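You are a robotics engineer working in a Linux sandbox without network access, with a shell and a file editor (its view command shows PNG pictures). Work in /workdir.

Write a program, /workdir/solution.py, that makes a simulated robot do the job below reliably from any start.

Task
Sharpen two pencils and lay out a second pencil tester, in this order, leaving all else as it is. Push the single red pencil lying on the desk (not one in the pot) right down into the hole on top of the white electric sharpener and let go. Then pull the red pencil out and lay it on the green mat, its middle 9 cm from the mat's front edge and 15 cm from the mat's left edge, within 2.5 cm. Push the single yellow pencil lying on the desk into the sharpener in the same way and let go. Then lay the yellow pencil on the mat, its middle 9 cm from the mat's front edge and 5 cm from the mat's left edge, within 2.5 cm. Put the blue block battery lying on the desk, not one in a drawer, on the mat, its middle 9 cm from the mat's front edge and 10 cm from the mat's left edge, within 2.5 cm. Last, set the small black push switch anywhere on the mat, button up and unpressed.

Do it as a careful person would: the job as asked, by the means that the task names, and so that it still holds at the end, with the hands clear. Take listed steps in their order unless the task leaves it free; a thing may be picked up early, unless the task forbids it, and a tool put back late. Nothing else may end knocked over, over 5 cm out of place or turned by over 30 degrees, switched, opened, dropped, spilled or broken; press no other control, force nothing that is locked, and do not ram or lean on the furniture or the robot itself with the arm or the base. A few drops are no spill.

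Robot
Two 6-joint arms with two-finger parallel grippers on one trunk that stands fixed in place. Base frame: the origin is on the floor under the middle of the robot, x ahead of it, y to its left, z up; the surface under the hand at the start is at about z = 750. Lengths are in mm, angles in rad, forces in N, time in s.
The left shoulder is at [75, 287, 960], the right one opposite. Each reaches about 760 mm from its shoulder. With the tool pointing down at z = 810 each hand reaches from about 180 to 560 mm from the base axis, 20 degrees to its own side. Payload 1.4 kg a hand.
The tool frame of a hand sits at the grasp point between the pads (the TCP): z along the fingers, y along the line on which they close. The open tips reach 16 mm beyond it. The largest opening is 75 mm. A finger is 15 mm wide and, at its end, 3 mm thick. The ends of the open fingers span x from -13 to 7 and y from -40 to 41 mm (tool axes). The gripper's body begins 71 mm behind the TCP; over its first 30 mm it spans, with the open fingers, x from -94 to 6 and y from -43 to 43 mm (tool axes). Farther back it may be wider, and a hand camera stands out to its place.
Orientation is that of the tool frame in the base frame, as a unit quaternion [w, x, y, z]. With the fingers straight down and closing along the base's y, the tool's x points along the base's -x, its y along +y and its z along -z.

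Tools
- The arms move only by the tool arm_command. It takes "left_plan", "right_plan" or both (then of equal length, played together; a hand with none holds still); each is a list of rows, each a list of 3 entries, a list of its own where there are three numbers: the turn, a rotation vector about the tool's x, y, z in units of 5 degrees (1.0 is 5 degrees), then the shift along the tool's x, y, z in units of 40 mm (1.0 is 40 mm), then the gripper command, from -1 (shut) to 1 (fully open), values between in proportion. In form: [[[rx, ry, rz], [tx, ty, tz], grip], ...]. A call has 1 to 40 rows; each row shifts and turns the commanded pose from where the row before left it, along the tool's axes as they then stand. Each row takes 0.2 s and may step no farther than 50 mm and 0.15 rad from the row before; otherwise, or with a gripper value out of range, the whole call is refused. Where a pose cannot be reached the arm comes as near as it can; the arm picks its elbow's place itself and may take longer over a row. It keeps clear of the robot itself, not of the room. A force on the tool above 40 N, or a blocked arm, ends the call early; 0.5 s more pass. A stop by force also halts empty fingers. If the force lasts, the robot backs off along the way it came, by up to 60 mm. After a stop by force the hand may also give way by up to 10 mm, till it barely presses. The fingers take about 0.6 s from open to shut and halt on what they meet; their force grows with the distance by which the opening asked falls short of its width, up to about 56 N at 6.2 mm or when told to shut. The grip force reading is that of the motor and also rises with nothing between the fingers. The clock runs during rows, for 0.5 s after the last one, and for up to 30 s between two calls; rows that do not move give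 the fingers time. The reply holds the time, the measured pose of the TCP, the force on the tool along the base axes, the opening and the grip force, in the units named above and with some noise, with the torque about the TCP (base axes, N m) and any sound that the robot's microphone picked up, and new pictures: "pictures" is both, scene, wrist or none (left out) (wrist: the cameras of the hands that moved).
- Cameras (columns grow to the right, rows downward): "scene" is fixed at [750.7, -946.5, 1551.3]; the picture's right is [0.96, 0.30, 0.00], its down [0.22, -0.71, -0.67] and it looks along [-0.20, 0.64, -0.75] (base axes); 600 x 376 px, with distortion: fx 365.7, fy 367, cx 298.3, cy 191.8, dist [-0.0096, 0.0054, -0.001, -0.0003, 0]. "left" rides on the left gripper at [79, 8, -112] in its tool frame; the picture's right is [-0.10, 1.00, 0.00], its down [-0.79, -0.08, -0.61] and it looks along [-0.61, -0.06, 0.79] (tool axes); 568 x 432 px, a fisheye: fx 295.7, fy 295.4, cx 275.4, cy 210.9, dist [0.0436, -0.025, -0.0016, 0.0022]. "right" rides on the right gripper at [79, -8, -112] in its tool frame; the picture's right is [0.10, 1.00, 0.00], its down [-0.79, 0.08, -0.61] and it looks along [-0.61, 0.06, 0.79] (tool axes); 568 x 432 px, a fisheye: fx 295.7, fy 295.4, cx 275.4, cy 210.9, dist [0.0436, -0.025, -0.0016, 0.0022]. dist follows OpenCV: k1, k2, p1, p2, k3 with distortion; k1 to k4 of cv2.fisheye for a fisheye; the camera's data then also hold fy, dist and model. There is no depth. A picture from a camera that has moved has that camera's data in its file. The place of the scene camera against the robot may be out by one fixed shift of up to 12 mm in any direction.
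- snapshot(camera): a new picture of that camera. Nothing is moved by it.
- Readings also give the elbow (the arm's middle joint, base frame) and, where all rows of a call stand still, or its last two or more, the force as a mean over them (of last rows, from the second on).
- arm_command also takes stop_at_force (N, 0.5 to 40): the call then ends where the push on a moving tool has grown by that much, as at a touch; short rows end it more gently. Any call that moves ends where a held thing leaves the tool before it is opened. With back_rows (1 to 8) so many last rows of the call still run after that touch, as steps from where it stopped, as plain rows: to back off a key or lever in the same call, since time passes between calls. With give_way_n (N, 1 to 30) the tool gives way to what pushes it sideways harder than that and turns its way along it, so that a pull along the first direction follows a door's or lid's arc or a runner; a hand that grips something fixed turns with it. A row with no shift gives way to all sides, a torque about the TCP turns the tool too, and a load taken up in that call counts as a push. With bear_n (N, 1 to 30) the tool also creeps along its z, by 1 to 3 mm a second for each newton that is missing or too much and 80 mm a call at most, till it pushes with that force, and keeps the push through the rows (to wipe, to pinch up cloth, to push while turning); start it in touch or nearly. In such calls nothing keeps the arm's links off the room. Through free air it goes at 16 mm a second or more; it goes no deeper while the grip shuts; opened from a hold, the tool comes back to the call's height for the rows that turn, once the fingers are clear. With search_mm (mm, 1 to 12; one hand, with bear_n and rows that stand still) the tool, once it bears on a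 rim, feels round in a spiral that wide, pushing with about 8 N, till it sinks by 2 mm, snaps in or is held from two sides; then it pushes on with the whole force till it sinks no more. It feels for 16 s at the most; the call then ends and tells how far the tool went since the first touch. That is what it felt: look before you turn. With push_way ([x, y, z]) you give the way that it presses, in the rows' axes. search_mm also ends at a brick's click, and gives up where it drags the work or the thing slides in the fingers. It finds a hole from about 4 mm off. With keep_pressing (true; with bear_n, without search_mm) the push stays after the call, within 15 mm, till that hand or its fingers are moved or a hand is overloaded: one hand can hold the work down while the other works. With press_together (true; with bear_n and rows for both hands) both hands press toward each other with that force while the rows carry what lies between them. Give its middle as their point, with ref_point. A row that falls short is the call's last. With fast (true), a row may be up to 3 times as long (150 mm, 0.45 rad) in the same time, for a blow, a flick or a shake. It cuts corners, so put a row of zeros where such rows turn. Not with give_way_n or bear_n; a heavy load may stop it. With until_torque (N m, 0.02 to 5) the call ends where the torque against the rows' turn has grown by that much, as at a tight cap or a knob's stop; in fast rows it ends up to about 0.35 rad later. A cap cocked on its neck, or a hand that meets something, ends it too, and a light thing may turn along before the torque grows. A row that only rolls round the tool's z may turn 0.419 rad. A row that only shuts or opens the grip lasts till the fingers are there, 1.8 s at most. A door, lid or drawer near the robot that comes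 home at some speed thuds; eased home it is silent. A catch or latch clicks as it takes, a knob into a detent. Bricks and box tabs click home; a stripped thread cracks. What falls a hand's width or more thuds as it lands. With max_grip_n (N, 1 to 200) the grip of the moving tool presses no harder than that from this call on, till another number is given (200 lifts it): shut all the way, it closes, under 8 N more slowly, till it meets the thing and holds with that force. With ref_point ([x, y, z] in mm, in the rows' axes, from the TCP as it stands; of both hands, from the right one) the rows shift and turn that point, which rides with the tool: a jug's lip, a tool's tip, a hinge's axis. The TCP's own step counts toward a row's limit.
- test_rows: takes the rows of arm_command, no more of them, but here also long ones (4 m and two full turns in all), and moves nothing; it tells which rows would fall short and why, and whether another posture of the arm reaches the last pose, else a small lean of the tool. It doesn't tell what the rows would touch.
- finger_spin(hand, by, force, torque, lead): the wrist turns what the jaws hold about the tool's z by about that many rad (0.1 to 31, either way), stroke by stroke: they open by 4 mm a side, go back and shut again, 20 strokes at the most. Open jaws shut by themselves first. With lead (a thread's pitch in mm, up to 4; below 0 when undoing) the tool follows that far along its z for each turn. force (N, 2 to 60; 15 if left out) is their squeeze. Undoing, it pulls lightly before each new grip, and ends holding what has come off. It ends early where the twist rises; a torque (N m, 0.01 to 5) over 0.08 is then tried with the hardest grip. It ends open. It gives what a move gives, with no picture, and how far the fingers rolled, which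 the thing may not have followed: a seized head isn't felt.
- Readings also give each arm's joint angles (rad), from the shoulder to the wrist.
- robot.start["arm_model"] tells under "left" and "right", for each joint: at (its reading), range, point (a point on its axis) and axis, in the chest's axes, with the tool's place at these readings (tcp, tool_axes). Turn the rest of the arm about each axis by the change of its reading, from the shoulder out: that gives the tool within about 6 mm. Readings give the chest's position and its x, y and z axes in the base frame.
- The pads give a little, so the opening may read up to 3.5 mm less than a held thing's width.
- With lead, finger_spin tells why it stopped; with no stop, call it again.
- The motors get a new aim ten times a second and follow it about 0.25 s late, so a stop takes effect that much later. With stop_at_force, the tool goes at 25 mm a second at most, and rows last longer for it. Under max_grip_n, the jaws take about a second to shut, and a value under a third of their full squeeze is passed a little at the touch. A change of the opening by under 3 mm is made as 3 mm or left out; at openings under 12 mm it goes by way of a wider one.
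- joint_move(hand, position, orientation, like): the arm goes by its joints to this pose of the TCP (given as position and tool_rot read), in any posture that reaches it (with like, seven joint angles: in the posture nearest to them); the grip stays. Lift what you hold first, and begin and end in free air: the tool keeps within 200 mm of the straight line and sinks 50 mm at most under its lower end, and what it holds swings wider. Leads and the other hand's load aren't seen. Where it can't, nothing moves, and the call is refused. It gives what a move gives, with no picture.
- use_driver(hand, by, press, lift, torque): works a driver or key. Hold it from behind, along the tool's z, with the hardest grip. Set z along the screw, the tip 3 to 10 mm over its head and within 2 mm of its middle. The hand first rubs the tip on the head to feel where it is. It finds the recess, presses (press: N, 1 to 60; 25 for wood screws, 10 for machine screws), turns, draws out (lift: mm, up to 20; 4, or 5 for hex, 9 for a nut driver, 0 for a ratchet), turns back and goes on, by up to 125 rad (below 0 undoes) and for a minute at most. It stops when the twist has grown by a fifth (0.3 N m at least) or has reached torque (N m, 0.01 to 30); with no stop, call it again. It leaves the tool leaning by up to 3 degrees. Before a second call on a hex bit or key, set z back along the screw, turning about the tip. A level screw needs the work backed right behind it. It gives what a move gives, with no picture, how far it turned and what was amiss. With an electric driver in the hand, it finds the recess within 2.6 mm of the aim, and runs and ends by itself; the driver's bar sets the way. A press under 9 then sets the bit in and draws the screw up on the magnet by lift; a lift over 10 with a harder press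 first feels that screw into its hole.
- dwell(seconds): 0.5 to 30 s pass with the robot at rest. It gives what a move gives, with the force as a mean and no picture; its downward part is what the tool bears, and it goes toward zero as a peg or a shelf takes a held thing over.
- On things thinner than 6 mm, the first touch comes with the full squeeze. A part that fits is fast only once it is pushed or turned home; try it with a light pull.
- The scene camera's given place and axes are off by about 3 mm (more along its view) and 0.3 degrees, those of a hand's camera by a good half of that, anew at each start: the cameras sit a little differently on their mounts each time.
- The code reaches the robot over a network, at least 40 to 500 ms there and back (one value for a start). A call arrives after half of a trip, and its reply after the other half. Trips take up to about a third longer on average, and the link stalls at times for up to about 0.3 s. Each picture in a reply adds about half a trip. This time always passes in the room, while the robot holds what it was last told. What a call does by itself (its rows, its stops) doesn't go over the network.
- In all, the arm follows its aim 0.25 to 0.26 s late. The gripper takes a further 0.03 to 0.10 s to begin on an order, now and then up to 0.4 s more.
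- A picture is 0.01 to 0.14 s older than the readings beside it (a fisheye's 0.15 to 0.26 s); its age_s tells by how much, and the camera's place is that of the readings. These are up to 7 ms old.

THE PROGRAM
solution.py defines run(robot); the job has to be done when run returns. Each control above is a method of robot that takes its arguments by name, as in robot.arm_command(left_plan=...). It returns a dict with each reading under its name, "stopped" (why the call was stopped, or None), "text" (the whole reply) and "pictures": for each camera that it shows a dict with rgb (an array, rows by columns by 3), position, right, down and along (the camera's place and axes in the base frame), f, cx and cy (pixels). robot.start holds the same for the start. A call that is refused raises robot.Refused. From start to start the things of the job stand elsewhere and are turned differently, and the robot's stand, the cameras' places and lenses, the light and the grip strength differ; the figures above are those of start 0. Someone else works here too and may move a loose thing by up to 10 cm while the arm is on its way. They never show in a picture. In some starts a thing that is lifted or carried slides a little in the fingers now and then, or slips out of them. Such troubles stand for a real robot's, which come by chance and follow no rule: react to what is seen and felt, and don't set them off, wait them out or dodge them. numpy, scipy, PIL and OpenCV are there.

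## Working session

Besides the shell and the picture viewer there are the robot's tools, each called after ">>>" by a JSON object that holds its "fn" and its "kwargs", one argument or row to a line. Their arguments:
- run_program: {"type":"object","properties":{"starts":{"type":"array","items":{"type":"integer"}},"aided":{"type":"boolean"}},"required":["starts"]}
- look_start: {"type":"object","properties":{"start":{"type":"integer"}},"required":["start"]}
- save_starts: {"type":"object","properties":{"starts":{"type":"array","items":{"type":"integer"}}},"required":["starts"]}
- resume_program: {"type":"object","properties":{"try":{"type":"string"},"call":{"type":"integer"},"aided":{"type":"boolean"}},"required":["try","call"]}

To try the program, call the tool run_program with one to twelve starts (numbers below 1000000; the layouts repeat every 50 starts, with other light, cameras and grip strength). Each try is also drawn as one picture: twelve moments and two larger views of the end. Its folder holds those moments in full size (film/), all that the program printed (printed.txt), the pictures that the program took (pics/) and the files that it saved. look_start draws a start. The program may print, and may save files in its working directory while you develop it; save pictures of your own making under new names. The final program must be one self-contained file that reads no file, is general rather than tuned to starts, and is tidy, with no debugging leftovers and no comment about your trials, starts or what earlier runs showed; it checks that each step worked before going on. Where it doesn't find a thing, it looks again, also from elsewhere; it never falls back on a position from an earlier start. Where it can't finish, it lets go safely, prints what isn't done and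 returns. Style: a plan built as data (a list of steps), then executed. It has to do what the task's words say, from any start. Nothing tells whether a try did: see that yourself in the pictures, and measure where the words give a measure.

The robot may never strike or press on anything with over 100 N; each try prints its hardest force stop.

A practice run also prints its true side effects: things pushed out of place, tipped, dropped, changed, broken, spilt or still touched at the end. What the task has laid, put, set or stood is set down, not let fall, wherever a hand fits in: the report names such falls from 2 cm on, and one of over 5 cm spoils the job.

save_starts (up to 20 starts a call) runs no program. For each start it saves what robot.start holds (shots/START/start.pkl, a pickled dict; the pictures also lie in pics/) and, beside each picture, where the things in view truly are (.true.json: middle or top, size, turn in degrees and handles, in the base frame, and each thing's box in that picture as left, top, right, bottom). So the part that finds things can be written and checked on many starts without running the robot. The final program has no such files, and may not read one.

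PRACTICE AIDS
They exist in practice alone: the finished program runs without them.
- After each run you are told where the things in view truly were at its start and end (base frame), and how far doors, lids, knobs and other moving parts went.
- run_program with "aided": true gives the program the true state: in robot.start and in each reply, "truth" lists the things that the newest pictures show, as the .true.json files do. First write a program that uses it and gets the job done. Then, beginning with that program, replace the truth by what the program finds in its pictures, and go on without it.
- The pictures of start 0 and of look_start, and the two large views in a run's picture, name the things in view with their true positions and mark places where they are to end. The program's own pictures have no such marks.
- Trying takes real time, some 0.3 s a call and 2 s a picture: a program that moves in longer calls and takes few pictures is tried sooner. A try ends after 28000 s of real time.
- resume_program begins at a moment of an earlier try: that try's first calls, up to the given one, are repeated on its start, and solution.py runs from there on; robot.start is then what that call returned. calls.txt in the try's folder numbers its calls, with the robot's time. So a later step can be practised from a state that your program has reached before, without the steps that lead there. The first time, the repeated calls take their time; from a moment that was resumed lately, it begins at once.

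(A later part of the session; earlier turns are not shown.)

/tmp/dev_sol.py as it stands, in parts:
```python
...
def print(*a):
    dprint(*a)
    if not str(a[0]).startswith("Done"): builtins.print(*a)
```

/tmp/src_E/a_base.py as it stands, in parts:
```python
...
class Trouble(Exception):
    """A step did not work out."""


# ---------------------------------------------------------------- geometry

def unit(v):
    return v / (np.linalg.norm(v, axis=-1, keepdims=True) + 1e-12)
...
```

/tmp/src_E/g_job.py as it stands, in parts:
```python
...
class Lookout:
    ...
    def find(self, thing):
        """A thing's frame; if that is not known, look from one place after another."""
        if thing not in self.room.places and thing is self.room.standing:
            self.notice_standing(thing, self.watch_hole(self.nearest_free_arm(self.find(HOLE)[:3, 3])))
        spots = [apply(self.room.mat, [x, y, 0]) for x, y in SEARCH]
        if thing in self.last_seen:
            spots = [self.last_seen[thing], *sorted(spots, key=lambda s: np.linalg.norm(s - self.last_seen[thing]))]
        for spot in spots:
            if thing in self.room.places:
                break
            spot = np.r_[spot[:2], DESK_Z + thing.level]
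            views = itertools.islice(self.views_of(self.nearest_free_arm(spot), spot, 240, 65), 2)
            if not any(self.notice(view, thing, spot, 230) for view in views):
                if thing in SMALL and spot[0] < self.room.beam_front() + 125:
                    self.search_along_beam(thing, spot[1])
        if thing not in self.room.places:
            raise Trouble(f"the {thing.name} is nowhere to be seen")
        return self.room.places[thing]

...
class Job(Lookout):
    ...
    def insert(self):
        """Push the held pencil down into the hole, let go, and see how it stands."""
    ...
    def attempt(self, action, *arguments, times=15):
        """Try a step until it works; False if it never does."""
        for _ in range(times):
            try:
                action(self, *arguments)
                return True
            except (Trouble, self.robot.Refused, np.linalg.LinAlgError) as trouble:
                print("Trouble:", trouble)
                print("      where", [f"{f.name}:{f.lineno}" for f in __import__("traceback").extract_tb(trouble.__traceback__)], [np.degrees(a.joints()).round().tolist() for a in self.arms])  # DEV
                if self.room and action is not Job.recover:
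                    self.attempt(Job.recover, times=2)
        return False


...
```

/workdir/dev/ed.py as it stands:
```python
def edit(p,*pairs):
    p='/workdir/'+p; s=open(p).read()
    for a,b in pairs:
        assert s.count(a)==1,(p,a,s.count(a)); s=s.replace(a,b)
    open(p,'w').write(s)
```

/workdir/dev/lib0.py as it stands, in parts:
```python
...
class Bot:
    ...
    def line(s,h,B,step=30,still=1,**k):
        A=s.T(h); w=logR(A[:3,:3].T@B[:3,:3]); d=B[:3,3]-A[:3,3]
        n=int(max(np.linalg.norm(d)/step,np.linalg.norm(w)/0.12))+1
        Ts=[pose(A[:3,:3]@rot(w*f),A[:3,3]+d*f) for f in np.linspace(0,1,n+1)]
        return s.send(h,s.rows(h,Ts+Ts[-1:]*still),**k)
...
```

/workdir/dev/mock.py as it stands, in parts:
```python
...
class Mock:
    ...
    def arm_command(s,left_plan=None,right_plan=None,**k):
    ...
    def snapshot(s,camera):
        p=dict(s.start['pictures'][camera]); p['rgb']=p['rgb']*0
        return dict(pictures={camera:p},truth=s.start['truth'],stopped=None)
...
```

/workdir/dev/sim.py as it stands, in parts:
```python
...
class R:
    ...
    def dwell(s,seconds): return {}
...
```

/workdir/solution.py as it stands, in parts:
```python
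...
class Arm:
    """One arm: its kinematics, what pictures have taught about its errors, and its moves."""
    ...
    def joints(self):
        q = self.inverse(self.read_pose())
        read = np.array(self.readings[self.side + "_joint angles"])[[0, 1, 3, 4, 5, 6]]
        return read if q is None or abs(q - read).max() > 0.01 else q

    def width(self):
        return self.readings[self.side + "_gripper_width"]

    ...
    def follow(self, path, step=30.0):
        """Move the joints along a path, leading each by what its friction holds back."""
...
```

View /workdir/dev/m.png

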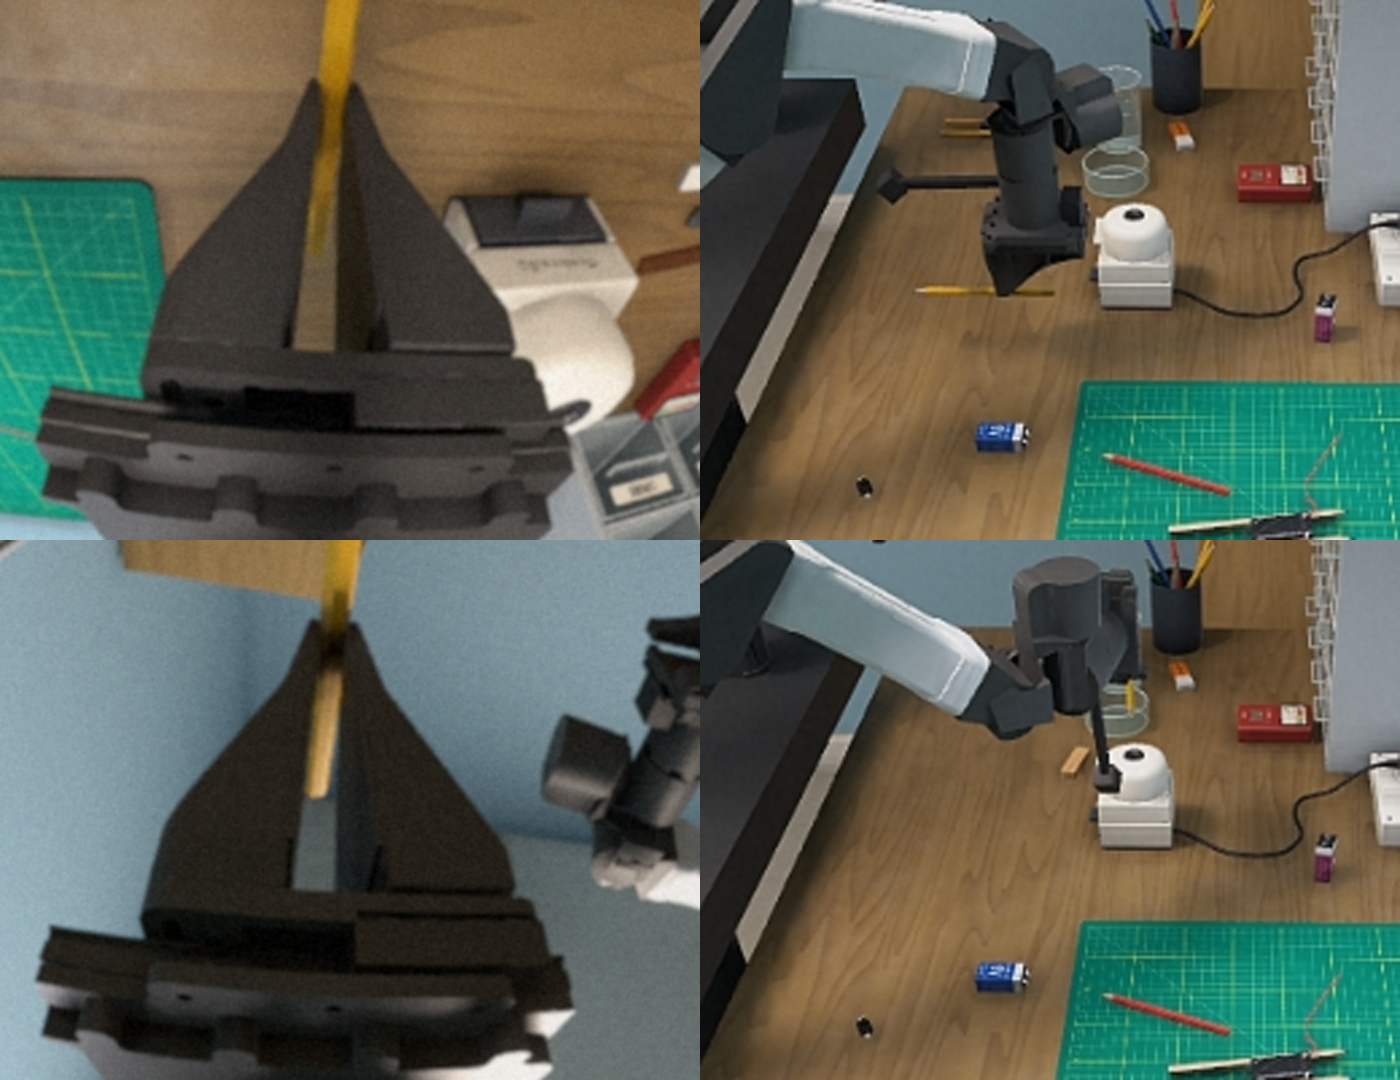

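```bash
cd /workdir && python3 - <<'E'
import sys; sys.path.insert(0,'dev')
from ed import edit
edit('src/a_base.py',
('''    """A step did not work out."""
''','''    """A step did not work out."""


class NotFound(Trouble):
    """A search of the whole desk was in vain."""
'''))
edit('src/g_job.py',
('''            raise Trouble(f"the {thing.name} is nowhere to be seen")''','''            raise NotFound(f"the {thing.name} is nowhere to be seen")'''),
('''        """Try a step until it works; False if it never does."""
        for _ in range(times):
''','''        """Try a step until it works; False if it never does. A search in vain counts as several attempts."""
        while times > 0:
'''),
('''                print("Trouble:", trouble)
''','''                print("Trouble:", trouble)
                times -= 4 if isinstance(trouble, NotFound) else 1
'''))
E
python3 dev/build.py; cat dev/build.py
```

```text
import sys
parts=[open(f'/workdir/src/{n}.py').read().strip('\n') for n in('a_base','b_view','c0_mat','c1_find','d_arm','e_room','f_grip','g_job')]
s='\n\n\n'.join(parts)+'\n'
if 'final' in sys.argv: s=''.join(l for l in s.splitlines(True) if not l.rstrip().endswith('# DEV'))
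else: s=''.join(l.replace('print(','dprint(') if l.rstrip().endswith('# DEV') else l for l in s.splitlines(True))+open('/workdir/dev/devtail.py').read()
open('/workdir/solution.py' if len(sys.argv)<3 else sys.argv[2],'w').write(s)
```

>>> {"fn": "run_program", "kwargs": {
  "starts": [14023]
}}

```text
start 14023: the program ran to its end; ended at 391 s after 193 calls; force stops 0; side effects: none; picture: runs/065_start14023/film.png
truly, at the start (base frame, mm): blunt pencil middle [382.0, -80.0, 753.0], turned 0.0 degrees; sharpener hole top [540.0, 120.0, 810.0], turned -90.0 degrees; craft mat middle [716.0, -350.0, 751.0], turned -90.0 degrees; blunt pencil middle [392.0, 18.0, 753.0], turned 180.0 degrees; block battery middle [424.0, -150.0, 759.0], turned -90.0 degrees; push switch middle [302.0, -217.0, 753.0], turned -64.0 degrees; electric pencil sharpener middle [540.0, 120.0, 798.0], turned -90.0 degrees; shavings drawer middle [525.0, 120.0, 764.0], slid to 0.0 (shut 0.0, open 48.0); beech block middle [453.0, 261.0, 754.0], turned -103.0 degrees; acrylic bar middle [487.0, 244.0, 752.0], turned -88.0 degrees; steel bar middle [521.0, 268.0, 752.0], turned -96.0 degrees; copper strip middle [555.0, 250.0, 751.0], turned -81.0 degrees; glued pencil middle [677.0, -268.0, 762.0], turned 9.0 degrees; glued pencil middle [681.0, -302.0, 762.0], turned 9.0 degrees; release card middle [551.0, -530.0, 753.0], turned -87.0 degrees; wire middle [686.0, -280.0, 772.0]
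truly, at the end (base frame, mm): blunt pencil middle [588.0, -198.0, 756.0], turned 158.0 degrees; sharpener hole top [540.0, 120.0, 810.0], turned -90.0 degrees; craft mat middle [716.0, -350.0, 751.0], turned -90.0 degrees; blunt pencil middle [584.0, -104.0, 756.0], turned 0.0 degrees; block battery middle [586.0, -148.0, 762.0], turned -90.0 degrees; push switch middle [531.0, -229.0, 756.0], turned 0.0 degrees; finished pencil tester middle [322.0, 500.0, 762.0], turned -90.0 degrees; beech block middle [453.0, 261.0, 754.0], turned -103.0 degrees; water beaker middle [490.0, 475.0, 796.0], turned -90.0 degrees; glass test dish middle [495.0, 370.0, 765.0], turned -90.0 degrees; acrylic bar middle [487.0, 244.0, 752.0], turned -88.0 degrees; steel bar middle [521.0, 268.0, 752.0], turned -96.0 degrees; roll of clear tape middle [470.0, 565.0, 759.0], turned -90.0 degrees; copper strip middle [555.0, 250.0, 751.0], turned -81.0 degrees; electric pencil sharpener middle [540.0, 120.0, 798.0], turned -90.0 degrees; tape strip middle [549.0, -497.0, 754.0], its own corners [[529.0, -487.0, 754.0], [529.0, -506.0, 754.0], [568.0, -507.0, 758.0], [568.0, -488.0, 758.0]], 100% lying open
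truly, parts that move: shavings drawer slides from 0 (shut) to 48 (open) mm: 0 at the start, 0 to 0 on the way, 0 at the end; push switch button slides from 0 (shut) to 2 (open) mm: -0 at the start, -0 to -0 on the way, -0 at the end; tester button slides from 0 (shut) to 2 (open) mm: -0 at the start, -0 to -0 on the way, -0 at the end; top right parts cabinet drawer slides from 0 (shut) to 125 (open) mm: 0 at the start, 0 to 0 on the way, 0 at the end; sharpener power switch turns from -10 (shut) to 10 (open) degrees: 10 at the start, 10 to 10 on the way, 10 at the end; middle right parts cabinet drawer slides from 0 (shut) to 125 (open) mm: 0 at the start, 0 to 0 on the way, 0 at the end
```

```bash
cd /workdir && cat dev/devtail.py; ls dev | tr '\n' ' '; grep -n "in hand\|shut\|grip \|press" runs/065_start14023/dev.txt | head -60
```

```text
import pickle, time
np.set_printoptions(suppress=True, linewidth=220)
LOG = []
def log(job, arm, view, fit):
    LOG.append(dict(side=arm.side, q=arm.joints(), fit=fit, pose=view.pose.copy(), mat=job.room.mat, tool=arm.true_pose(), t=job.readings["time"], truth=job.readings.get("truth"),
                    view={k: v for k, v in view.__dict__.items()}))
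    with open("log.pkl", "ab") as f: pickle.dump(LOG[-1], f)
import builtins
def dprint(*a):
    with open("dev.txt", "a") as f: builtins.print(*a, file=f)
def print(*a):
    dprint(*a)
    if not str(a[0]).startswith("Done"): builtins.print(*a)
beam.py beamtail.py build.py cal0.pkl common.py cones.pkl devtail.py droptail.py ed.py exp1.py exp2.py exp3.py exp4.py kin.py lib0.py m.png mm.py mock.py mont.py over.py pics.py poses.pkl pull.pkl reach.py rect.py replay.py restail.py score.py sim.py sim.txt summ.py t1.py t10.py t11.py t12.py t13.py t14.py t15.py t16.py t17.py t18.py t19.py t2.py t20.py t21.py t22.py t23.py t24.py t25.py t26.py t27.py t28.py t29.py t3.py t30.py t31.py t4.py t40.py t41.py t42.py t43.py t44.py t45.py t46.py t47.py t48.py t5.py t6.py t7.py t8.py t9.py tab.py tri.py vis0.py 32:    grip red pencil left cost 1.5 z [ 0.41  0.   -0.91] x -0.9 along -9.0 [ 54.  52.  80.  33. 108.  54.]
43:      press 3 [-0.6 -0.6  1.8] [-4.6, 5.1, 2.4]
44:      press 6 [-0.7 -0.7  1.4] [-0.2, -0.7, 6.2]
45:      shut 6.5 55.7
61:      in hand [ 2.6 -1.   2.6] [ 0. -0. -0.]
74:      press 2 [0.9 0.2 0.8] [-4.5, -0.7, 2.7]
75:      press 7 [0.8 0.3 0.2] [-2.2, -0.1, 5.1]
86:    grip red pencil right cost 6.87 z [-0.14  0.   -0.99] x 1.0 along -27.0 [ 29.  64.  73. -57.  29.   5.]
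96:      shut 6.8 56.2
100:      press 3 [ 3.1 -0.5  2.6] [-8.5, -1.3, 0.7]
101:      press 6 [ 2.5 -0.7  0.5] [-5.4, -0.2, 4.5]
102:      press 9 [ 2.8 -0.1 -0.2] [-0.1, -1.0, 6.5]
106:    grip yellow pencil right cost 1.35 z [-0.  0. -1.] x 1.0 along -20.0 [38. 60. 63. 50. 84. 36.]
116:      press 3 [0.2 1.  1.2] [-4.5, -4.1, 1.2]
117:      press 6 [0.2 1.  0.8] [4.3, 2.7, 6.2]
118:      press 3 [-0.3  0.2  1.3] [-5.4, -4.4, 1.9]
119:      shut 6.5 56.1
135:      in hand [-4.   2.  -4.1] [-0. -0.  0.]
143:      press 2 [-0.3  0.4 -2.4] [-2.6, -1.7, 2.3]
144:      press 7 [ 0.2 -0.1 -2.6] [-4.6, -2.6, 4.3]
155:    grip yellow pencil left cost 6.19 z [ 0.53  0.   -0.85] x -0.8 along -34.0 [ 1. 55. 62. 61. 32. 96.]
165:      shut 5.9 55.5
169:      press 3 [1.  0.1 1.6] [-7.2, 5.6, 1.7]
170:      press 6 [ 2.6 -2.6  1.3] [-1.7, 0.5, 3.4]
174:    grip block battery right cost 0.84 z [ 0.41  0.   -0.91] x -0.9 along 2.0 [ 25.  31. 119.   6. 100.  22.]
185:      press 3 [-2.5 -0.9  1. ] [-4.0, -0.3, 4.0]
186:      press 6 [-2.1 -0.7  0.5] [-7.7, -2.3, 8.9]
187:      shut 25.4 56.2
191:      press 3 [1.6 1.3 1.3] [-6.4, -1.6, 1.7]
192:      press 6 [2.3 1.5 0.9] [-4.1, -1.1, 4.8]
198:    grip push switch right cost 0.28 z [ 0.14  0.   -0.99] x -1.0 along 1.0 [ 16.  17. 140.  20.  98.  80.]
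208:      press 3 [-1.9  0.8  0.6] [-2.0, -0.6, 7.4]
209:      press 6 [-1.6  0.2 -0.1] [-2.9, -1.1, 14.7]
210:      shut 11.5 56.0
214:      press 3 [-0.   0.5  0.6] [-5.7, -0.9, 2.5]
215:      press 6 [0.1 0.5 0.1] [-1.7, 0.2, 5.5]
```

```bash
cd /workdir && cat dev/restail.py | head -40; cat > dev/stresstail.py <<'E'

def run(robot):
    readings = dict(robot.start)
    if not robot.start.get("pictures", {}).get("right"):
        robot.start["pictures"] = robot.snapshot(camera="right")["pictures"]
    arm = Arm(robot, "right", readings)
    arm.opening = 0
    a = arm.joints(); b = np.array([0.515, 0.801, 1.48, -0.763, 0.695, -0.017])
    robot.snapshot(camera="right")
    for k in range(14):
        try:
            arm.follow([b if k % 2 == 0 else a])
        except Trouble as e:
            builtins.print(k, e); break
        builtins.print(k, arm.width(), end="; ")
    robot.snapshot(camera="right")
    robot.snapshot(camera="scene")
E
python3 dev/build.py && cat dev/stresstail.py >> solution.py
```

```text
def setup(job):
    job.last_seen[SWITCH] = apply(job.room.mat, [-235, -154, 0])
    job.room.places.pop(SWITCH, None)
    job.layout = {RED: (90, 150), YELLOW: (90, 50), BATTERY: (90, 100)}
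    job.set_down = set(job.layout)
    for t, (x, y) in job.layout.items():
        job.last_seen[t] = apply(job.room.mat, [x, -y, 0]); job.find(t)
    print("ORIGIN", job.room.origin().round(1), job.room.mat[:3, 3].round(1))


PLAN = [PLAN[0], ("setup", setup), PLAN[6], PLAN[7]]
_run = run
def run(robot):
    Job.attempt.__kwdefaults__["times"] = 4
    robot.start["pictures"] = {c: robot.snapshot(camera=c)["pictures"][c] for c in ("scene", "left", "right")}
    _run(robot)
```

>>> {"fn": "resume_program", "kwargs": {
  "try": "062_start14023",
  "call": 88
}}

```text
start 14023: the program ran to its end; ended at 204 s after 8 calls; force stops 0; side effects: blunt pencil was dropped, not set down; blunt pencil was let fall 7 cm into its place; picture: runs/066_start14023/film.png
truly, at the start (base frame, mm): blunt pencil middle [382.0, -80.0, 753.0], turned 0.0 degrees; sharpener hole top [540.0, 120.0, 810.0], turned -90.0 degrees; craft mat middle [716.0, -350.0, 751.0], turned -90.0 degrees; blunt pencil middle [392.0, 18.0, 753.0], turned 180.0 degrees; block battery middle [424.0, -150.0, 759.0], turned -90.0 degrees; push switch middle [302.0, -217.0, 753.0], turned -64.0 degrees; electric pencil sharpener middle [540.0, 120.0, 798.0], turned -90.0 degrees; shavings drawer middle [525.0, 120.0, 764.0], slid to 0.0 (shut 0.0, open 48.0); beech block middle [453.0, 261.0, 754.0], turned -103.0 degrees; acrylic bar middle [487.0, 244.0, 752.0], turned -88.0 degrees; steel bar middle [521.0, 268.0, 752.0], turned -96.0 degrees; copper strip middle [555.0, 250.0, 751.0], turned -81.0 degrees; glued pencil middle [677.0, -268.0, 762.0], turned 9.0 degrees; glued pencil middle [681.0, -302.0, 762.0], turned 9.0 degrees; release card middle [551.0, -530.0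, 753.0], turned -87.0 degrees; wire middle [686.0, -280.0, 772.0]
truly, at the end (base frame, mm): blunt pencil middle [584.0, -198.0, 756.0], turned 158.0 degrees; sharpener hole top [540.0, 120.0, 810.0], turned -90.0 degrees; craft mat middle [716.0, -350.0, 751.0], turned -90.0 degrees; blunt pencil middle [449.0, 76.0, 753.0], turned -179.0 degrees; block battery middle [424.0, -150.0, 759.0], turned -90.0 degrees; push switch middle [302.0, -217.0, 753.0], turned -64.0 degrees; electric pencil sharpener middle [540.0, 120.0, 798.0], turned -90.0 degrees; shavings drawer middle [525.0, 120.0, 764.0], slid to 0.0 (shut 0.0, open 48.0); acrylic bar middle [487.0, 244.0, 752.0], turned -88.0 degrees; beech block middle [453.0, 261.0, 754.0], turned -103.0 degrees; copper strip middle [555.0, 250.0, 751.0], turned -81.0 degrees; steel bar middle [521.0, 268.0, 752.0], turned -96.0 degrees; sharpener cord middle [708.0, 127.0, 763.0]; block battery middle [750.0, 35.0, 774.0], turned -105.0 degrees; tester button middle [317.0, 500.0, 777.0], slid to -0.0 (shut 0.0, open 2.0); finished pencil tester middle [322.0, 500.0, 762.0], turned -90.0 degrees
truly, parts that move: shavings drawer slides from 0 (shut) to 48 (open) mm: 0 at the start, 0 to 0 on the way, 0 at the end; tester button slides from 0 (shut) to 2 (open) mm: -0 at the start, -0 to -0 on the way, -0 at the end
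0 6.5; 1 6.2; 2 the right arm was stopped: stopped in row 6 (right hand): the held thing left the tool; the commanded pose is now the measured one
```

```bash
cd /workdir && cat > dev/stresstail.py <<'E'

def run(robot):
    readings = dict(robot.start)
    if not robot.start.get("pictures", {}).get("right"):
        robot.start["pictures"] = robot.snapshot(camera="right")["pictures"]
    arm = Arm(robot, "right", readings)
    arm.opening = 0
    a = arm.joints(); b = np.array([0.515, 0.801, 1.48, -0.763, 0.695, -0.017])
    for k in range(16):
        try:
            arm.follow([a + (b - a) * [0.5, 1, 0.5, 0][k % 4]])
        except Trouble as e:
            builtins.print(k, e); break
        builtins.print(k, round(readings["time"]), arm.width(), end="; ")
        robot.snapshot(camera="right")
    robot.snapshot(camera="right")
E
python3 dev/build.py && cat dev/stresstail.py >> solution.py
```

```text
(no output)
```

>>> {"fn": "resume_program", "kwargs": {
  "try": "062_start14023",
  "call": 88
}}

```text
start 14023: the program ran to its end; ended at 203 s after 10 calls; force stops 0; side effects: blunt pencil was dropped, not set down; blunt pencil was let fall 9 cm into its place; picture: runs/067_start14023/film.png
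truly, at the start (base frame, mm): blunt pencil middle [382.0, -80.0, 753.0], turned 0.0 degrees; sharpener hole top [540.0, 120.0, 810.0], turned -90.0 degrees; craft mat middle [716.0, -350.0, 751.0], turned -90.0 degrees; blunt pencil middle [392.0, 18.0, 753.0], turned 180.0 degrees; block battery middle [424.0, -150.0, 759.0], turned -90.0 degrees; push switch middle [302.0, -217.0, 753.0], turned -64.0 degrees; electric pencil sharpener middle [540.0, 120.0, 798.0], turned -90.0 degrees; shavings drawer middle [525.0, 120.0, 764.0], slid to 0.0 (shut 0.0, open 48.0); beech block middle [453.0, 261.0, 754.0], turned -103.0 degrees; acrylic bar middle [487.0, 244.0, 752.0], turned -88.0 degrees; steel bar middle [521.0, 268.0, 752.0], turned -96.0 degrees; copper strip middle [555.0, 250.0, 751.0], turned -81.0 degrees; glued pencil middle [677.0, -268.0, 762.0], turned 9.0 degrees; glued pencil middle [681.0, -302.0, 762.0], turned 9.0 degrees; release card middle [551.0, -530.0, 753.0], turned -87.0 degrees; wire middle [686.0, -280.0, 772.0]
truly, at the end (base frame, mm): blunt pencil middle [584.0, -198.0, 756.0], turned 158.0 degrees; sharpener hole top [540.0, 120.0, 810.0], turned -90.0 degrees; craft mat middle [716.0, -350.0, 751.0], turned -90.0 degrees; blunt pencil middle [498.0, 61.0, 753.0], turned 143.0 degrees; block battery middle [424.0, -150.0, 759.0], turned -90.0 degrees; push switch middle [302.0, -217.0, 753.0], turned -64.0 degrees; electric pencil sharpener middle [540.0, 120.0, 798.0], turned -90.0 degrees; shavings drawer middle [525.0, 120.0, 764.0], slid to 0.0 (shut 0.0, open 48.0); acrylic bar middle [487.0, 244.0, 752.0], turned -88.0 degrees; beech block middle [453.0, 261.0, 754.0], turned -103.0 degrees; copper strip middle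 [555.0, 250.0, 751.0], turned -81.0 degrees; steel bar middle [521.0, 268.0, 752.0], turned -96.0 degrees; sharpener cord middle [708.0, 127.0, 763.0]; tester button middle [317.0, 500.0, 777.0], slid to -0.0 (shut 0.0, open 2.0); block battery middle [750.0, 35.0, 774.0], turned -105.0 degrees; finished pencil tester middle [322.0, 500.0, 762.0], turned -90.0 degrees
truly, parts that move: shavings drawer slides from 0 (shut) to 48 (open) mm: 0 at the start, 0 to 0 on the way, 0 at the end; tester button slides from 0 (shut) to 2 (open) mm: -0 at the start, -0 to -0 on the way, -0 at the end
0 192 6.5; 1 196 6.5; 2 199 6.2; 3 the right arm was stopped: stopped in row 5 (right hand): the held thing left the tool; the commanded pose is now the measured one
```

```bash
cd /workdir && ls runs/067*/pics | tr '\n' ' '; python3 - <<'E'
import cv2,glob,numpy as np
fs=sorted(glob.glob('runs/063_start14023/pics/*_right.png'))+sorted(glob.glob('runs/067_start14023/pics/*_right.png'))
ims=[]
for f in fs[-6:]:
    im=cv2.imread(f)[100:290,240:320]; im=(255*(im/255.)**0.6).astype(np.uint8); im=cv2.resize(im,None,fx=4,fy=4,interpolation=cv2.INTER_CUBIC)
    for y in range(0,760,80): cv2.line(im,(0,y),(20,y),(0,0,255),1)
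    cv2.putText(im,f[5:8]+' '+f.split('/')[-1][:3],(25,20),0,0.6,(255,255,0),2); ims.append(im)
cv2.imwrite('dev/m.png',np.hstack(ims))
E
```

```text
116_right.json 116_right.png 118_right.json 118_right.png 120_right.json 120_right.png 123_right.json 123_right.png 126_right.json 126_right.png 
```

View /workdir/dev/m.png

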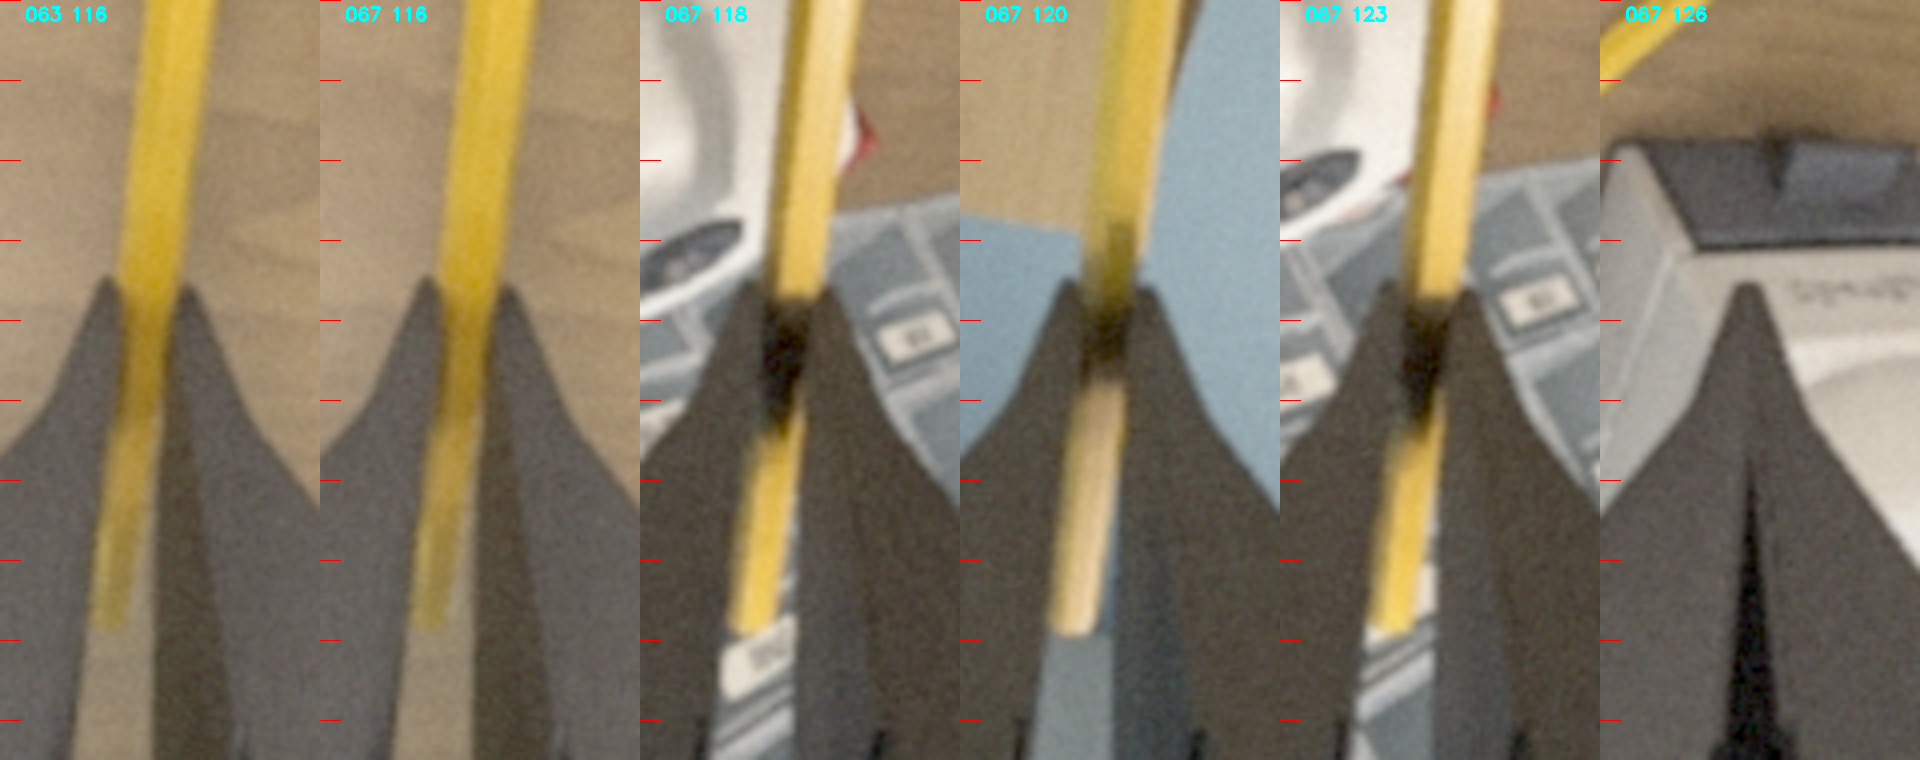

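```bash
cd /workdir && cat > solution.py <<'E'
def run(robot):
    s = robot.start
    print(s["right_position"], s["right_wrist_force"], s["right_gripper_width"], s["right_joint angles"], s["right_tool_rot"])
    robot.snapshot(camera="right")
    g = 2 * 11 / 75 - 1
    for k in range(9):
        r = robot.arm_command(right_plan=[[[0, 0, 0], [0, -0.14 * 2 / 40, 2 / 40], g], [[0, 0, 0], [0, 0, 0], g]])
        print(2 * k + 2, r["right_position"], r["right_wrist_force"])
    robot.snapshot(camera="right")
E
```

```text
(no output)
```

>>> {"fn": "resume_program", "kwargs": {
  "try": "062_start14023",
  "call": 86
}}

```text
start 14023: the program ran to its end; ended at 198 s after 11 calls; force stops 0; side effects: none; picture: runs/068_start14023/film.png
truly, at the start (base frame, mm): blunt pencil middle [382.0, -80.0, 753.0], turned 0.0 degrees; sharpener hole top [540.0, 120.0, 810.0], turned -90.0 degrees; craft mat middle [716.0, -350.0, 751.0], turned -90.0 degrees; blunt pencil middle [392.0, 18.0, 753.0], turned 180.0 degrees; block battery middle [424.0, -150.0, 759.0], turned -90.0 degrees; push switch middle [302.0, -217.0, 753.0], turned -64.0 degrees; electric pencil sharpener middle [540.0, 120.0, 798.0], turned -90.0 degrees; shavings drawer middle [525.0, 120.0, 764.0], slid to 0.0 (shut 0.0, open 48.0); beech block middle [453.0, 261.0, 754.0], turned -103.0 degrees; acrylic bar middle [487.0, 244.0, 752.0], turned -88.0 degrees; steel bar middle [521.0, 268.0, 752.0], turned -96.0 degrees; copper strip middle [555.0, 250.0, 751.0], turned -81.0 degrees; glued pencil middle [677.0, -268.0, 762.0], turned 9.0 degrees; glued pencil middle [681.0, -302.0, 762.0], turned 9.0 degrees; release card middle [551.0, -530.0, 753.0], turned -87.0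 degrees; wire middle [686.0, -280.0, 772.0]
truly, at the end (base frame, mm): blunt pencil middle [584.0, -198.0, 756.0], turned 158.0 degrees; sharpener hole top [540.0, 120.0, 810.0], turned -90.0 degrees; craft mat middle [716.0, -350.0, 751.0], turned -90.0 degrees; blunt pencil middle [393.0, 17.0, 753.0], turned -180.0 degrees; block battery middle [424.0, -150.0, 759.0], turned -90.0 degrees; push switch middle [302.0, -217.0, 753.0], turned -64.0 degrees; shavings drawer middle [525.0, 120.0, 764.0], slid to 0.0 (shut 0.0, open 48.0); electric pencil sharpener middle [540.0, 120.0, 798.0], turned -90.0 degrees; acrylic bar middle [487.0, 244.0, 752.0], turned -88.0 degrees; beech block middle [453.0, 261.0, 754.0], turned -103.0 degrees; copper strip middle [555.0, 250.0, 751.0], turned -81.0 degrees; steel bar middle [521.0, 268.0, 752.0], turned -96.0 degrees; tester button middle [317.0, 500.0, 777.0], slid to -0.0 (shut 0.0, open 2.0); finished pencil tester middle [322.0, 500.0, 762.0], turned -90.0 degrees; sharpener cord middle [708.0, 127.0, 763.0]; block battery middle [750.0, 35.0, 774.0], turned -105.0 degrees
truly, parts that move: shavings drawer slides from 0 (shut) to 48 (open) mm: 0 at the start, 0 to 0 on the way, 0 at the end; tester button slides from 0 (shut) to 2 (open) mm: -0 at the start, -0 to -0 on the way, -0 at the end
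[411.8, 26.5, 771.3] [0.1, -1.0, 0.4] 10.8 [0.66, 1.042, 0.0, 1.101, 0.883, 1.473, 0.635] [0.015, -0.015, 0.997, 0.073]
2 [411.9, 26.6, 771.2] [1.4, 0.2, 1.6]
4 [411.9, 26.5, 771.1] [2.2, 1.7, 1.8]
6 [411.9, 26.5, 771.0] [2.8, 1.5, 2.3]
8 [412.1, 26.2, 770.8] [-0.8, -0.2, 3.7]
10 [411.9, 26.7, 770.7] [0.1, -1.0, 3.5]
12 [411.8, 26.8, 770.5] [-2.4, -1.6, 3.3]
14 [412.2, 26.3, 770.4] [-2.6, -2.8, 4.4]
16 [412.3, 26.2, 770.3] [-2.0, -2.2, 5.5]
18 [412.0, 26.6, 770.2] [-2.6, -2.4, 5.4]
```

```bash
cd /workdir && cp /tmp/final_F.py solution.py; ls runs/068*/pics | tr '\n' ' '; python3 - <<'E'
import cv2,glob,numpy as np
fs=sorted(glob.glob('runs/068_start14023/pics/*_right.png'))+sorted(glob.glob('runs/063_start14023/pics/*_right.png'))
ims=[]
for f in fs[-6:]:
    im=cv2.imread(f)[120:280,225:330]; im=(255*(im/255.)**0.6).astype(np.uint8); im=cv2.resize(im,None,fx=5,fy=5,interpolation=cv2.INTER_CUBIC)
    cv2.putText(im,f[5:8]+' '+f.split('/')[-1][:3],(25,20),0,0.6,(255,255,0),2); ims.append(im)
cv2.imwrite('dev/m.png',np.hstack(ims))
E
```

```text
112_right.json 112_right.png 123_right.json 123_right.png 
```

View /workdir/dev/m.png

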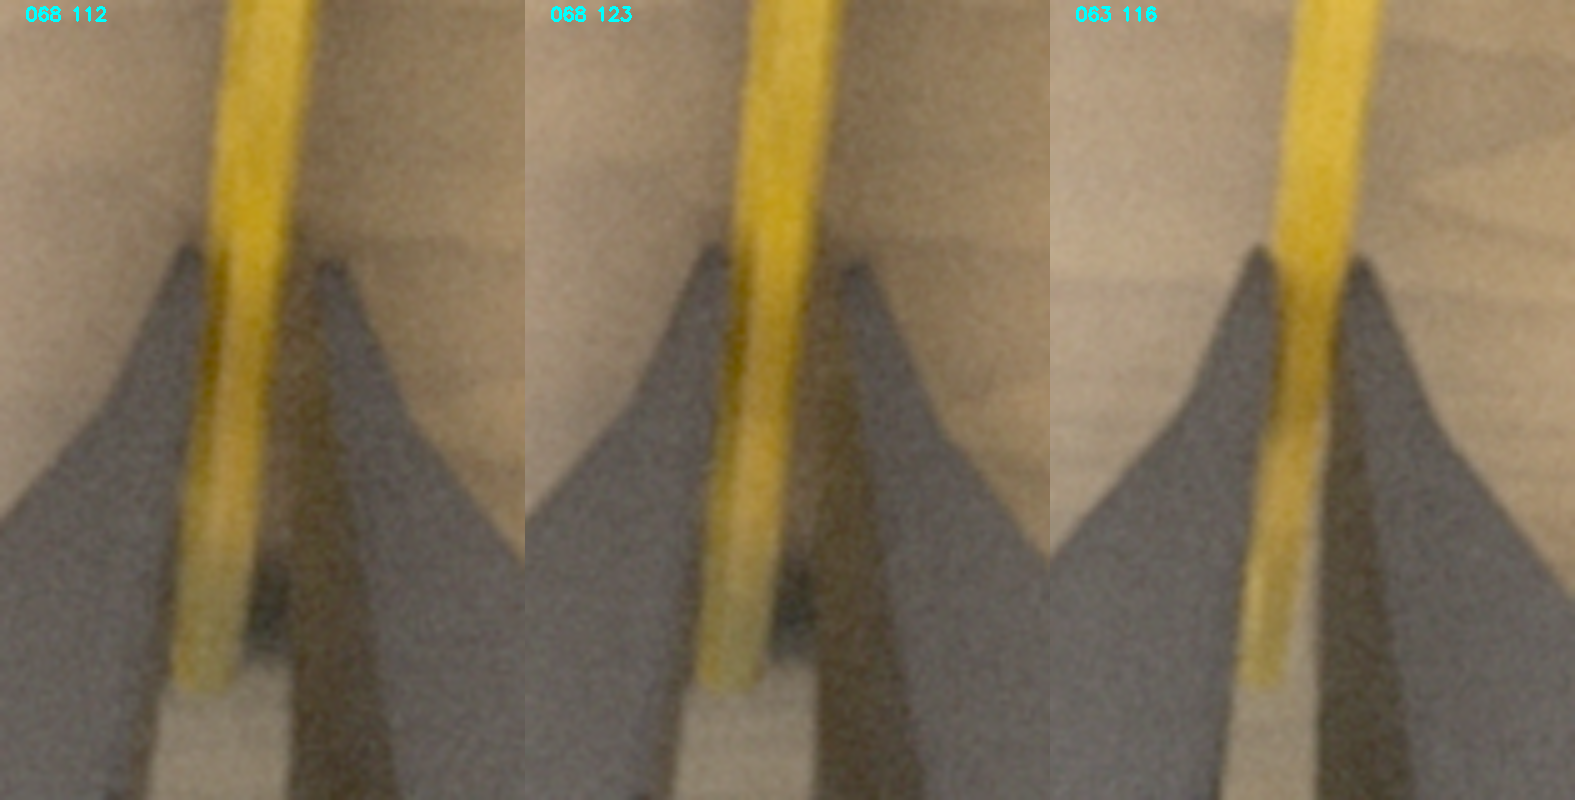

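```bash
cd /workdir && cat > solution.py <<'E'
def run(robot):
    for k in range(20):
        r = robot.dwell(seconds=3)
        print(round(r["time"]), r["right_gripper_width"], end="; ")
        if r["right_gripper_width"] < 2: break
    robot.snapshot(camera="right")
E
```

```text
(no output)
```

>>> {"fn": "resume_program", "kwargs": {
  "try": "062_start14023",
  "call": 88
}}

```text
start 14023: the program ran to its end; ended at 205 s after 5 calls; force stops 0; side effects: blunt pencil was dropped, not set down; blunt pencil was let fall 7 cm into its place; picture: runs/069_start14023/film.png
truly, at the start (base frame, mm): blunt pencil middle [382.0, -80.0, 753.0], turned 0.0 degrees; sharpener hole top [540.0, 120.0, 810.0], turned -90.0 degrees; craft mat middle [716.0, -350.0, 751.0], turned -90.0 degrees; blunt pencil middle [392.0, 18.0, 753.0], turned 180.0 degrees; block battery middle [424.0, -150.0, 759.0], turned -90.0 degrees; push switch middle [302.0, -217.0, 753.0], turned -64.0 degrees; electric pencil sharpener middle [540.0, 120.0, 798.0], turned -90.0 degrees; shavings drawer middle [525.0, 120.0, 764.0], slid to 0.0 (shut 0.0, open 48.0); beech block middle [453.0, 261.0, 754.0], turned -103.0 degrees; acrylic bar middle [487.0, 244.0, 752.0], turned -88.0 degrees; steel bar middle [521.0, 268.0, 752.0], turned -96.0 degrees; copper strip middle [555.0, 250.0, 751.0], turned -81.0 degrees; glued pencil middle [677.0, -268.0, 762.0], turned 9.0 degrees; glued pencil middle [681.0, -302.0, 762.0], turned 9.0 degrees; release card middle [551.0, -530.0, 753.0], turned -87.0 degrees; wire middle [686.0, -280.0, 772.0]
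truly, at the end (base frame, mm): blunt pencil middle [584.0, -198.0, 756.0], turned 158.0 degrees; sharpener hole top [540.0, 120.0, 810.0], turned -90.0 degrees; craft mat middle [716.0, -350.0, 751.0], turned -90.0 degrees; blunt pencil middle [388.0, 12.0, 753.0], turned 177.0 degrees; block battery middle [424.0, -150.0, 759.0], turned -90.0 degrees; push switch middle [302.0, -217.0, 753.0], turned -64.0 degrees; shavings drawer middle [525.0, 120.0, 764.0], slid to 0.0 (shut 0.0, open 48.0); electric pencil sharpener middle [540.0, 120.0, 798.0], turned -90.0 degrees; acrylic bar middle [487.0, 244.0, 752.0], turned -88.0 degrees; beech block middle [453.0, 261.0, 754.0], turned -103.0 degrees; copper strip middle [555.0, 250.0, 751.0], turned -81.0 degrees; steel bar middle [521.0, 268.0, 752.0], turned -96.0 degrees; finished pencil tester middle [322.0, 500.0, 762.0], turned -90.0 degrees; sharpener cord middle [708.0, 127.0, 763.0]; block battery middle [750.0, 35.0, 774.0], turned -105.0 degrees; water beaker middle [490.0, 475.0, 796.0], turned -90.0 degrees
truly, parts that move: shavings drawer slides from 0 (shut) to 48 (open) mm: 0 at the start, 0 to 0 on the way, 0 at the end
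193 6.5; 196 6.5; 200 6.2; 204 0.0;
```

```bash
cd /workdir && f=$(ls shots/0/pics/*right.true.json | head -1); head -c 700 $f; echo; cat > solution.py <<'E'
def pencil(robot):
    r = robot.snapshot(camera="right")
    t = [x for x in r["truth"] if "blunt" in str(x)]
    return t
def run(robot):
    print(pencil(robot))
    for k in range(6):
        r = robot.dwell(seconds=1.5)
        print(round(r["time"], 1), r["right_gripper_width"], r["right_position"], [x.get("centre") or x.get("middle") for x in pencil(robot)])
        if r["right_gripper_width"] < 2: break
E
```

```text
{"time_s": 0.0, "things": [{"name": "blunt pencil", "centre": [349.0, -32.0, 753.0], "size": [138.0, 8.0, 7.0], "yaw": 0.0, "tilt": 0, "foot_top_z": [750.0, 757.0], "box": [390, 89, 436, 181]}, {"name": "sharpener hole", "top": [490.0, 170.0, 810.0], "size": [9.0, 9.0], "yaw": -90.0}, {"name": "craft mat", "centre": [666.0, -300.0, 751.0], "size": [600.0, 450.0, 3.0], "yaw": -90.0, "tilt": 0, "foot_top_z": [750.0, 753.0], "box": [38, 141, 403, 329]}, {"name": "blunt pencil", "centre": [310.0, 4.0, 753.0], "size": [150.0, 8.0, 7.0], "yaw": 180.0, "tilt": 0, "foot_top_z": [750.0, 757.0], "box": [411, 66, 469, 170]}, {"name": "block battery", "centre": [374.0, -100.0, 759.0], "size": [26.0, 18.
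```

>>> {"fn": "resume_program", "kwargs": {
  "try": "062_start14023",
  "call": 88,
  "aided": true
}}

```text
start 14023: the program ran to its end; ended at 204 s after 11 calls; force stops 0; side effects: blunt pencil was dropped, not set down; blunt pencil was let fall 7 cm into its place; picture: runs/070_start14023/film.png
truly, at the start (base frame, mm): blunt pencil middle [382.0, -80.0, 753.0], turned 0.0 degrees; sharpener hole top [540.0, 120.0, 810.0], turned -90.0 degrees; craft mat middle [716.0, -350.0, 751.0], turned -90.0 degrees; blunt pencil middle [392.0, 18.0, 753.0], turned 180.0 degrees; block battery middle [424.0, -150.0, 759.0], turned -90.0 degrees; push switch middle [302.0, -217.0, 753.0], turned -64.0 degrees; electric pencil sharpener middle [540.0, 120.0, 798.0], turned -90.0 degrees; shavings drawer middle [525.0, 120.0, 764.0], slid to 0.0 (shut 0.0, open 48.0); beech block middle [453.0, 261.0, 754.0], turned -103.0 degrees; acrylic bar middle [487.0, 244.0, 752.0], turned -88.0 degrees; steel bar middle [521.0, 268.0, 752.0], turned -96.0 degrees; copper strip middle [555.0, 250.0, 751.0], turned -81.0 degrees; glued pencil middle [677.0, -268.0, 762.0], turned 9.0 degrees; glued pencil middle [681.0, -302.0, 762.0], turned 9.0 degrees; release card middle [551.0, -530.0, 753.0], turned -87.0 degrees; wire middle [686.0, -280.0, 772.0]
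truly, at the end (base frame, mm): blunt pencil middle [584.0, -198.0, 756.0], turned 158.0 degrees; sharpener hole top [540.0, 120.0, 810.0], turned -90.0 degrees; craft mat middle [716.0, -350.0, 751.0], turned -90.0 degrees; blunt pencil middle [388.0, 12.0, 753.0], turned 177.0 degrees; block battery middle [424.0, -150.0, 759.0], turned -90.0 degrees; push switch middle [302.0, -217.0, 753.0], turned -64.0 degrees; shavings drawer middle [525.0, 120.0, 764.0], slid to 0.0 (shut 0.0, open 48.0); electric pencil sharpener middle [540.0, 120.0, 798.0], turned -90.0 degrees; acrylic bar middle [487.0, 244.0, 752.0], turned -88.0 degrees; beech block middle [453.0, 261.0, 754.0], turned -103.0 degrees; copper strip middle [555.0, 250.0, 751.0], turned -81.0 degrees; steel bar middle [521.0, 268.0, 752.0], turned -96.0 degrees; finished pencil tester middle [322.0, 500.0, 762.0], turned -90.0 degrees; sharpener cord middle [708.0, 127.0, 763.0]; block battery middle [750.0, 35.0, 774.0], turned -105.0 degrees; water beaker middle [490.0, 475.0, 796.0], turned -90.0 degrees
truly, parts that move: shavings drawer slides from 0 (shut) to 48 (open) mm: 0 at the start, 0 to 0 on the way, 0 at the end
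[{'name': 'blunt pencil', 'centre': [584.0, -198.0, 756.0], 'size': [138.0, 8.0, 7.0], 'yaw': 158.0, 'tilt': 120, 'foot_top_z': [751.0, 762.0]}, {'name': 'blunt pencil', 'centre': [387.0, 11.0, 820.0], 'size': [150.0, 8.0, 7.0], 'yaw': 180.0, 'tilt': 4, 'foot_top_z': [815.0, 824.0]}]
191.6 6.5 [409.0, 15.6, 838.6] [[584.0, -198.0, 756.0], [388.0, 11.0, 820.0]]
194.4 6.5 [409.2, 15.6, 839.1] [[584.0, -198.0, 756.0], [388.0, 11.0, 820.0]]
197.2 6.5 [409.4, 15.6, 839.3] [[584.0, -198.0, 756.0], [388.0, 11.0, 821.0]]
200.1 6.2 [409.4, 15.9, 839.6] [[584.0, -198.0, 756.0], [388.0, 11.0, 821.0]]
202.9 0.0 [409.6, 15.9, 839.9] [[584.0, -198.0, 756.0], [388.0, 12.0, 753.0]]
```

```bash
cd /workdir && cat > dev/creep.py <<'E'
def state(robot, r):
    t = [x for x in robot.snapshot(camera="right")["truth"] if x["name"] == "blunt pencil" and x["size"][0] == 150]
    return "%.0fs w%.1f F%.0f " % (r["time"], r["right_gripper_width"], r["right_finger_force"]) + ("tilt %s dz %.1f" % (t[0]["tilt"], r["right_position"][2] - t[0]["centre"][2]) if t else "?")
def run(robot):
    g = 2 * 11 / 75 - 1
    Z = [0, 0, 0]
    down = lambda d, grip: [Z, [0, -0.14 * d / 40, d / 40], grip]
    print(state(robot, robot.dwell(seconds=0.5)))
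    if PRESS: robot.arm_command(right_plan=[down(PRESS / 2, g)] * 2 + [down(0, g)])
    r = robot.arm_command(right_plan=[down(0, -1)] * 2, **({"max_grip_n": FORCE} if FORCE else {}))
    print(state(robot, r))
    r = robot.arm_command(right_plan=[down(-(30 + PRESS) / 3, -1)] * 3 + [down(0, -1)])
    print(state(robot, r))
    for s in (2, 2, 2, 4, 8, 15, 30, 30):
        r = robot.dwell(seconds=s)
        print(state(robot, r), end="; ")
        if r["right_gripper_width"] < 2: break
E
(echo "PRESS, FORCE = 0, 0"; cat dev/creep.py) > solution.py
```

```text
(no output)
```

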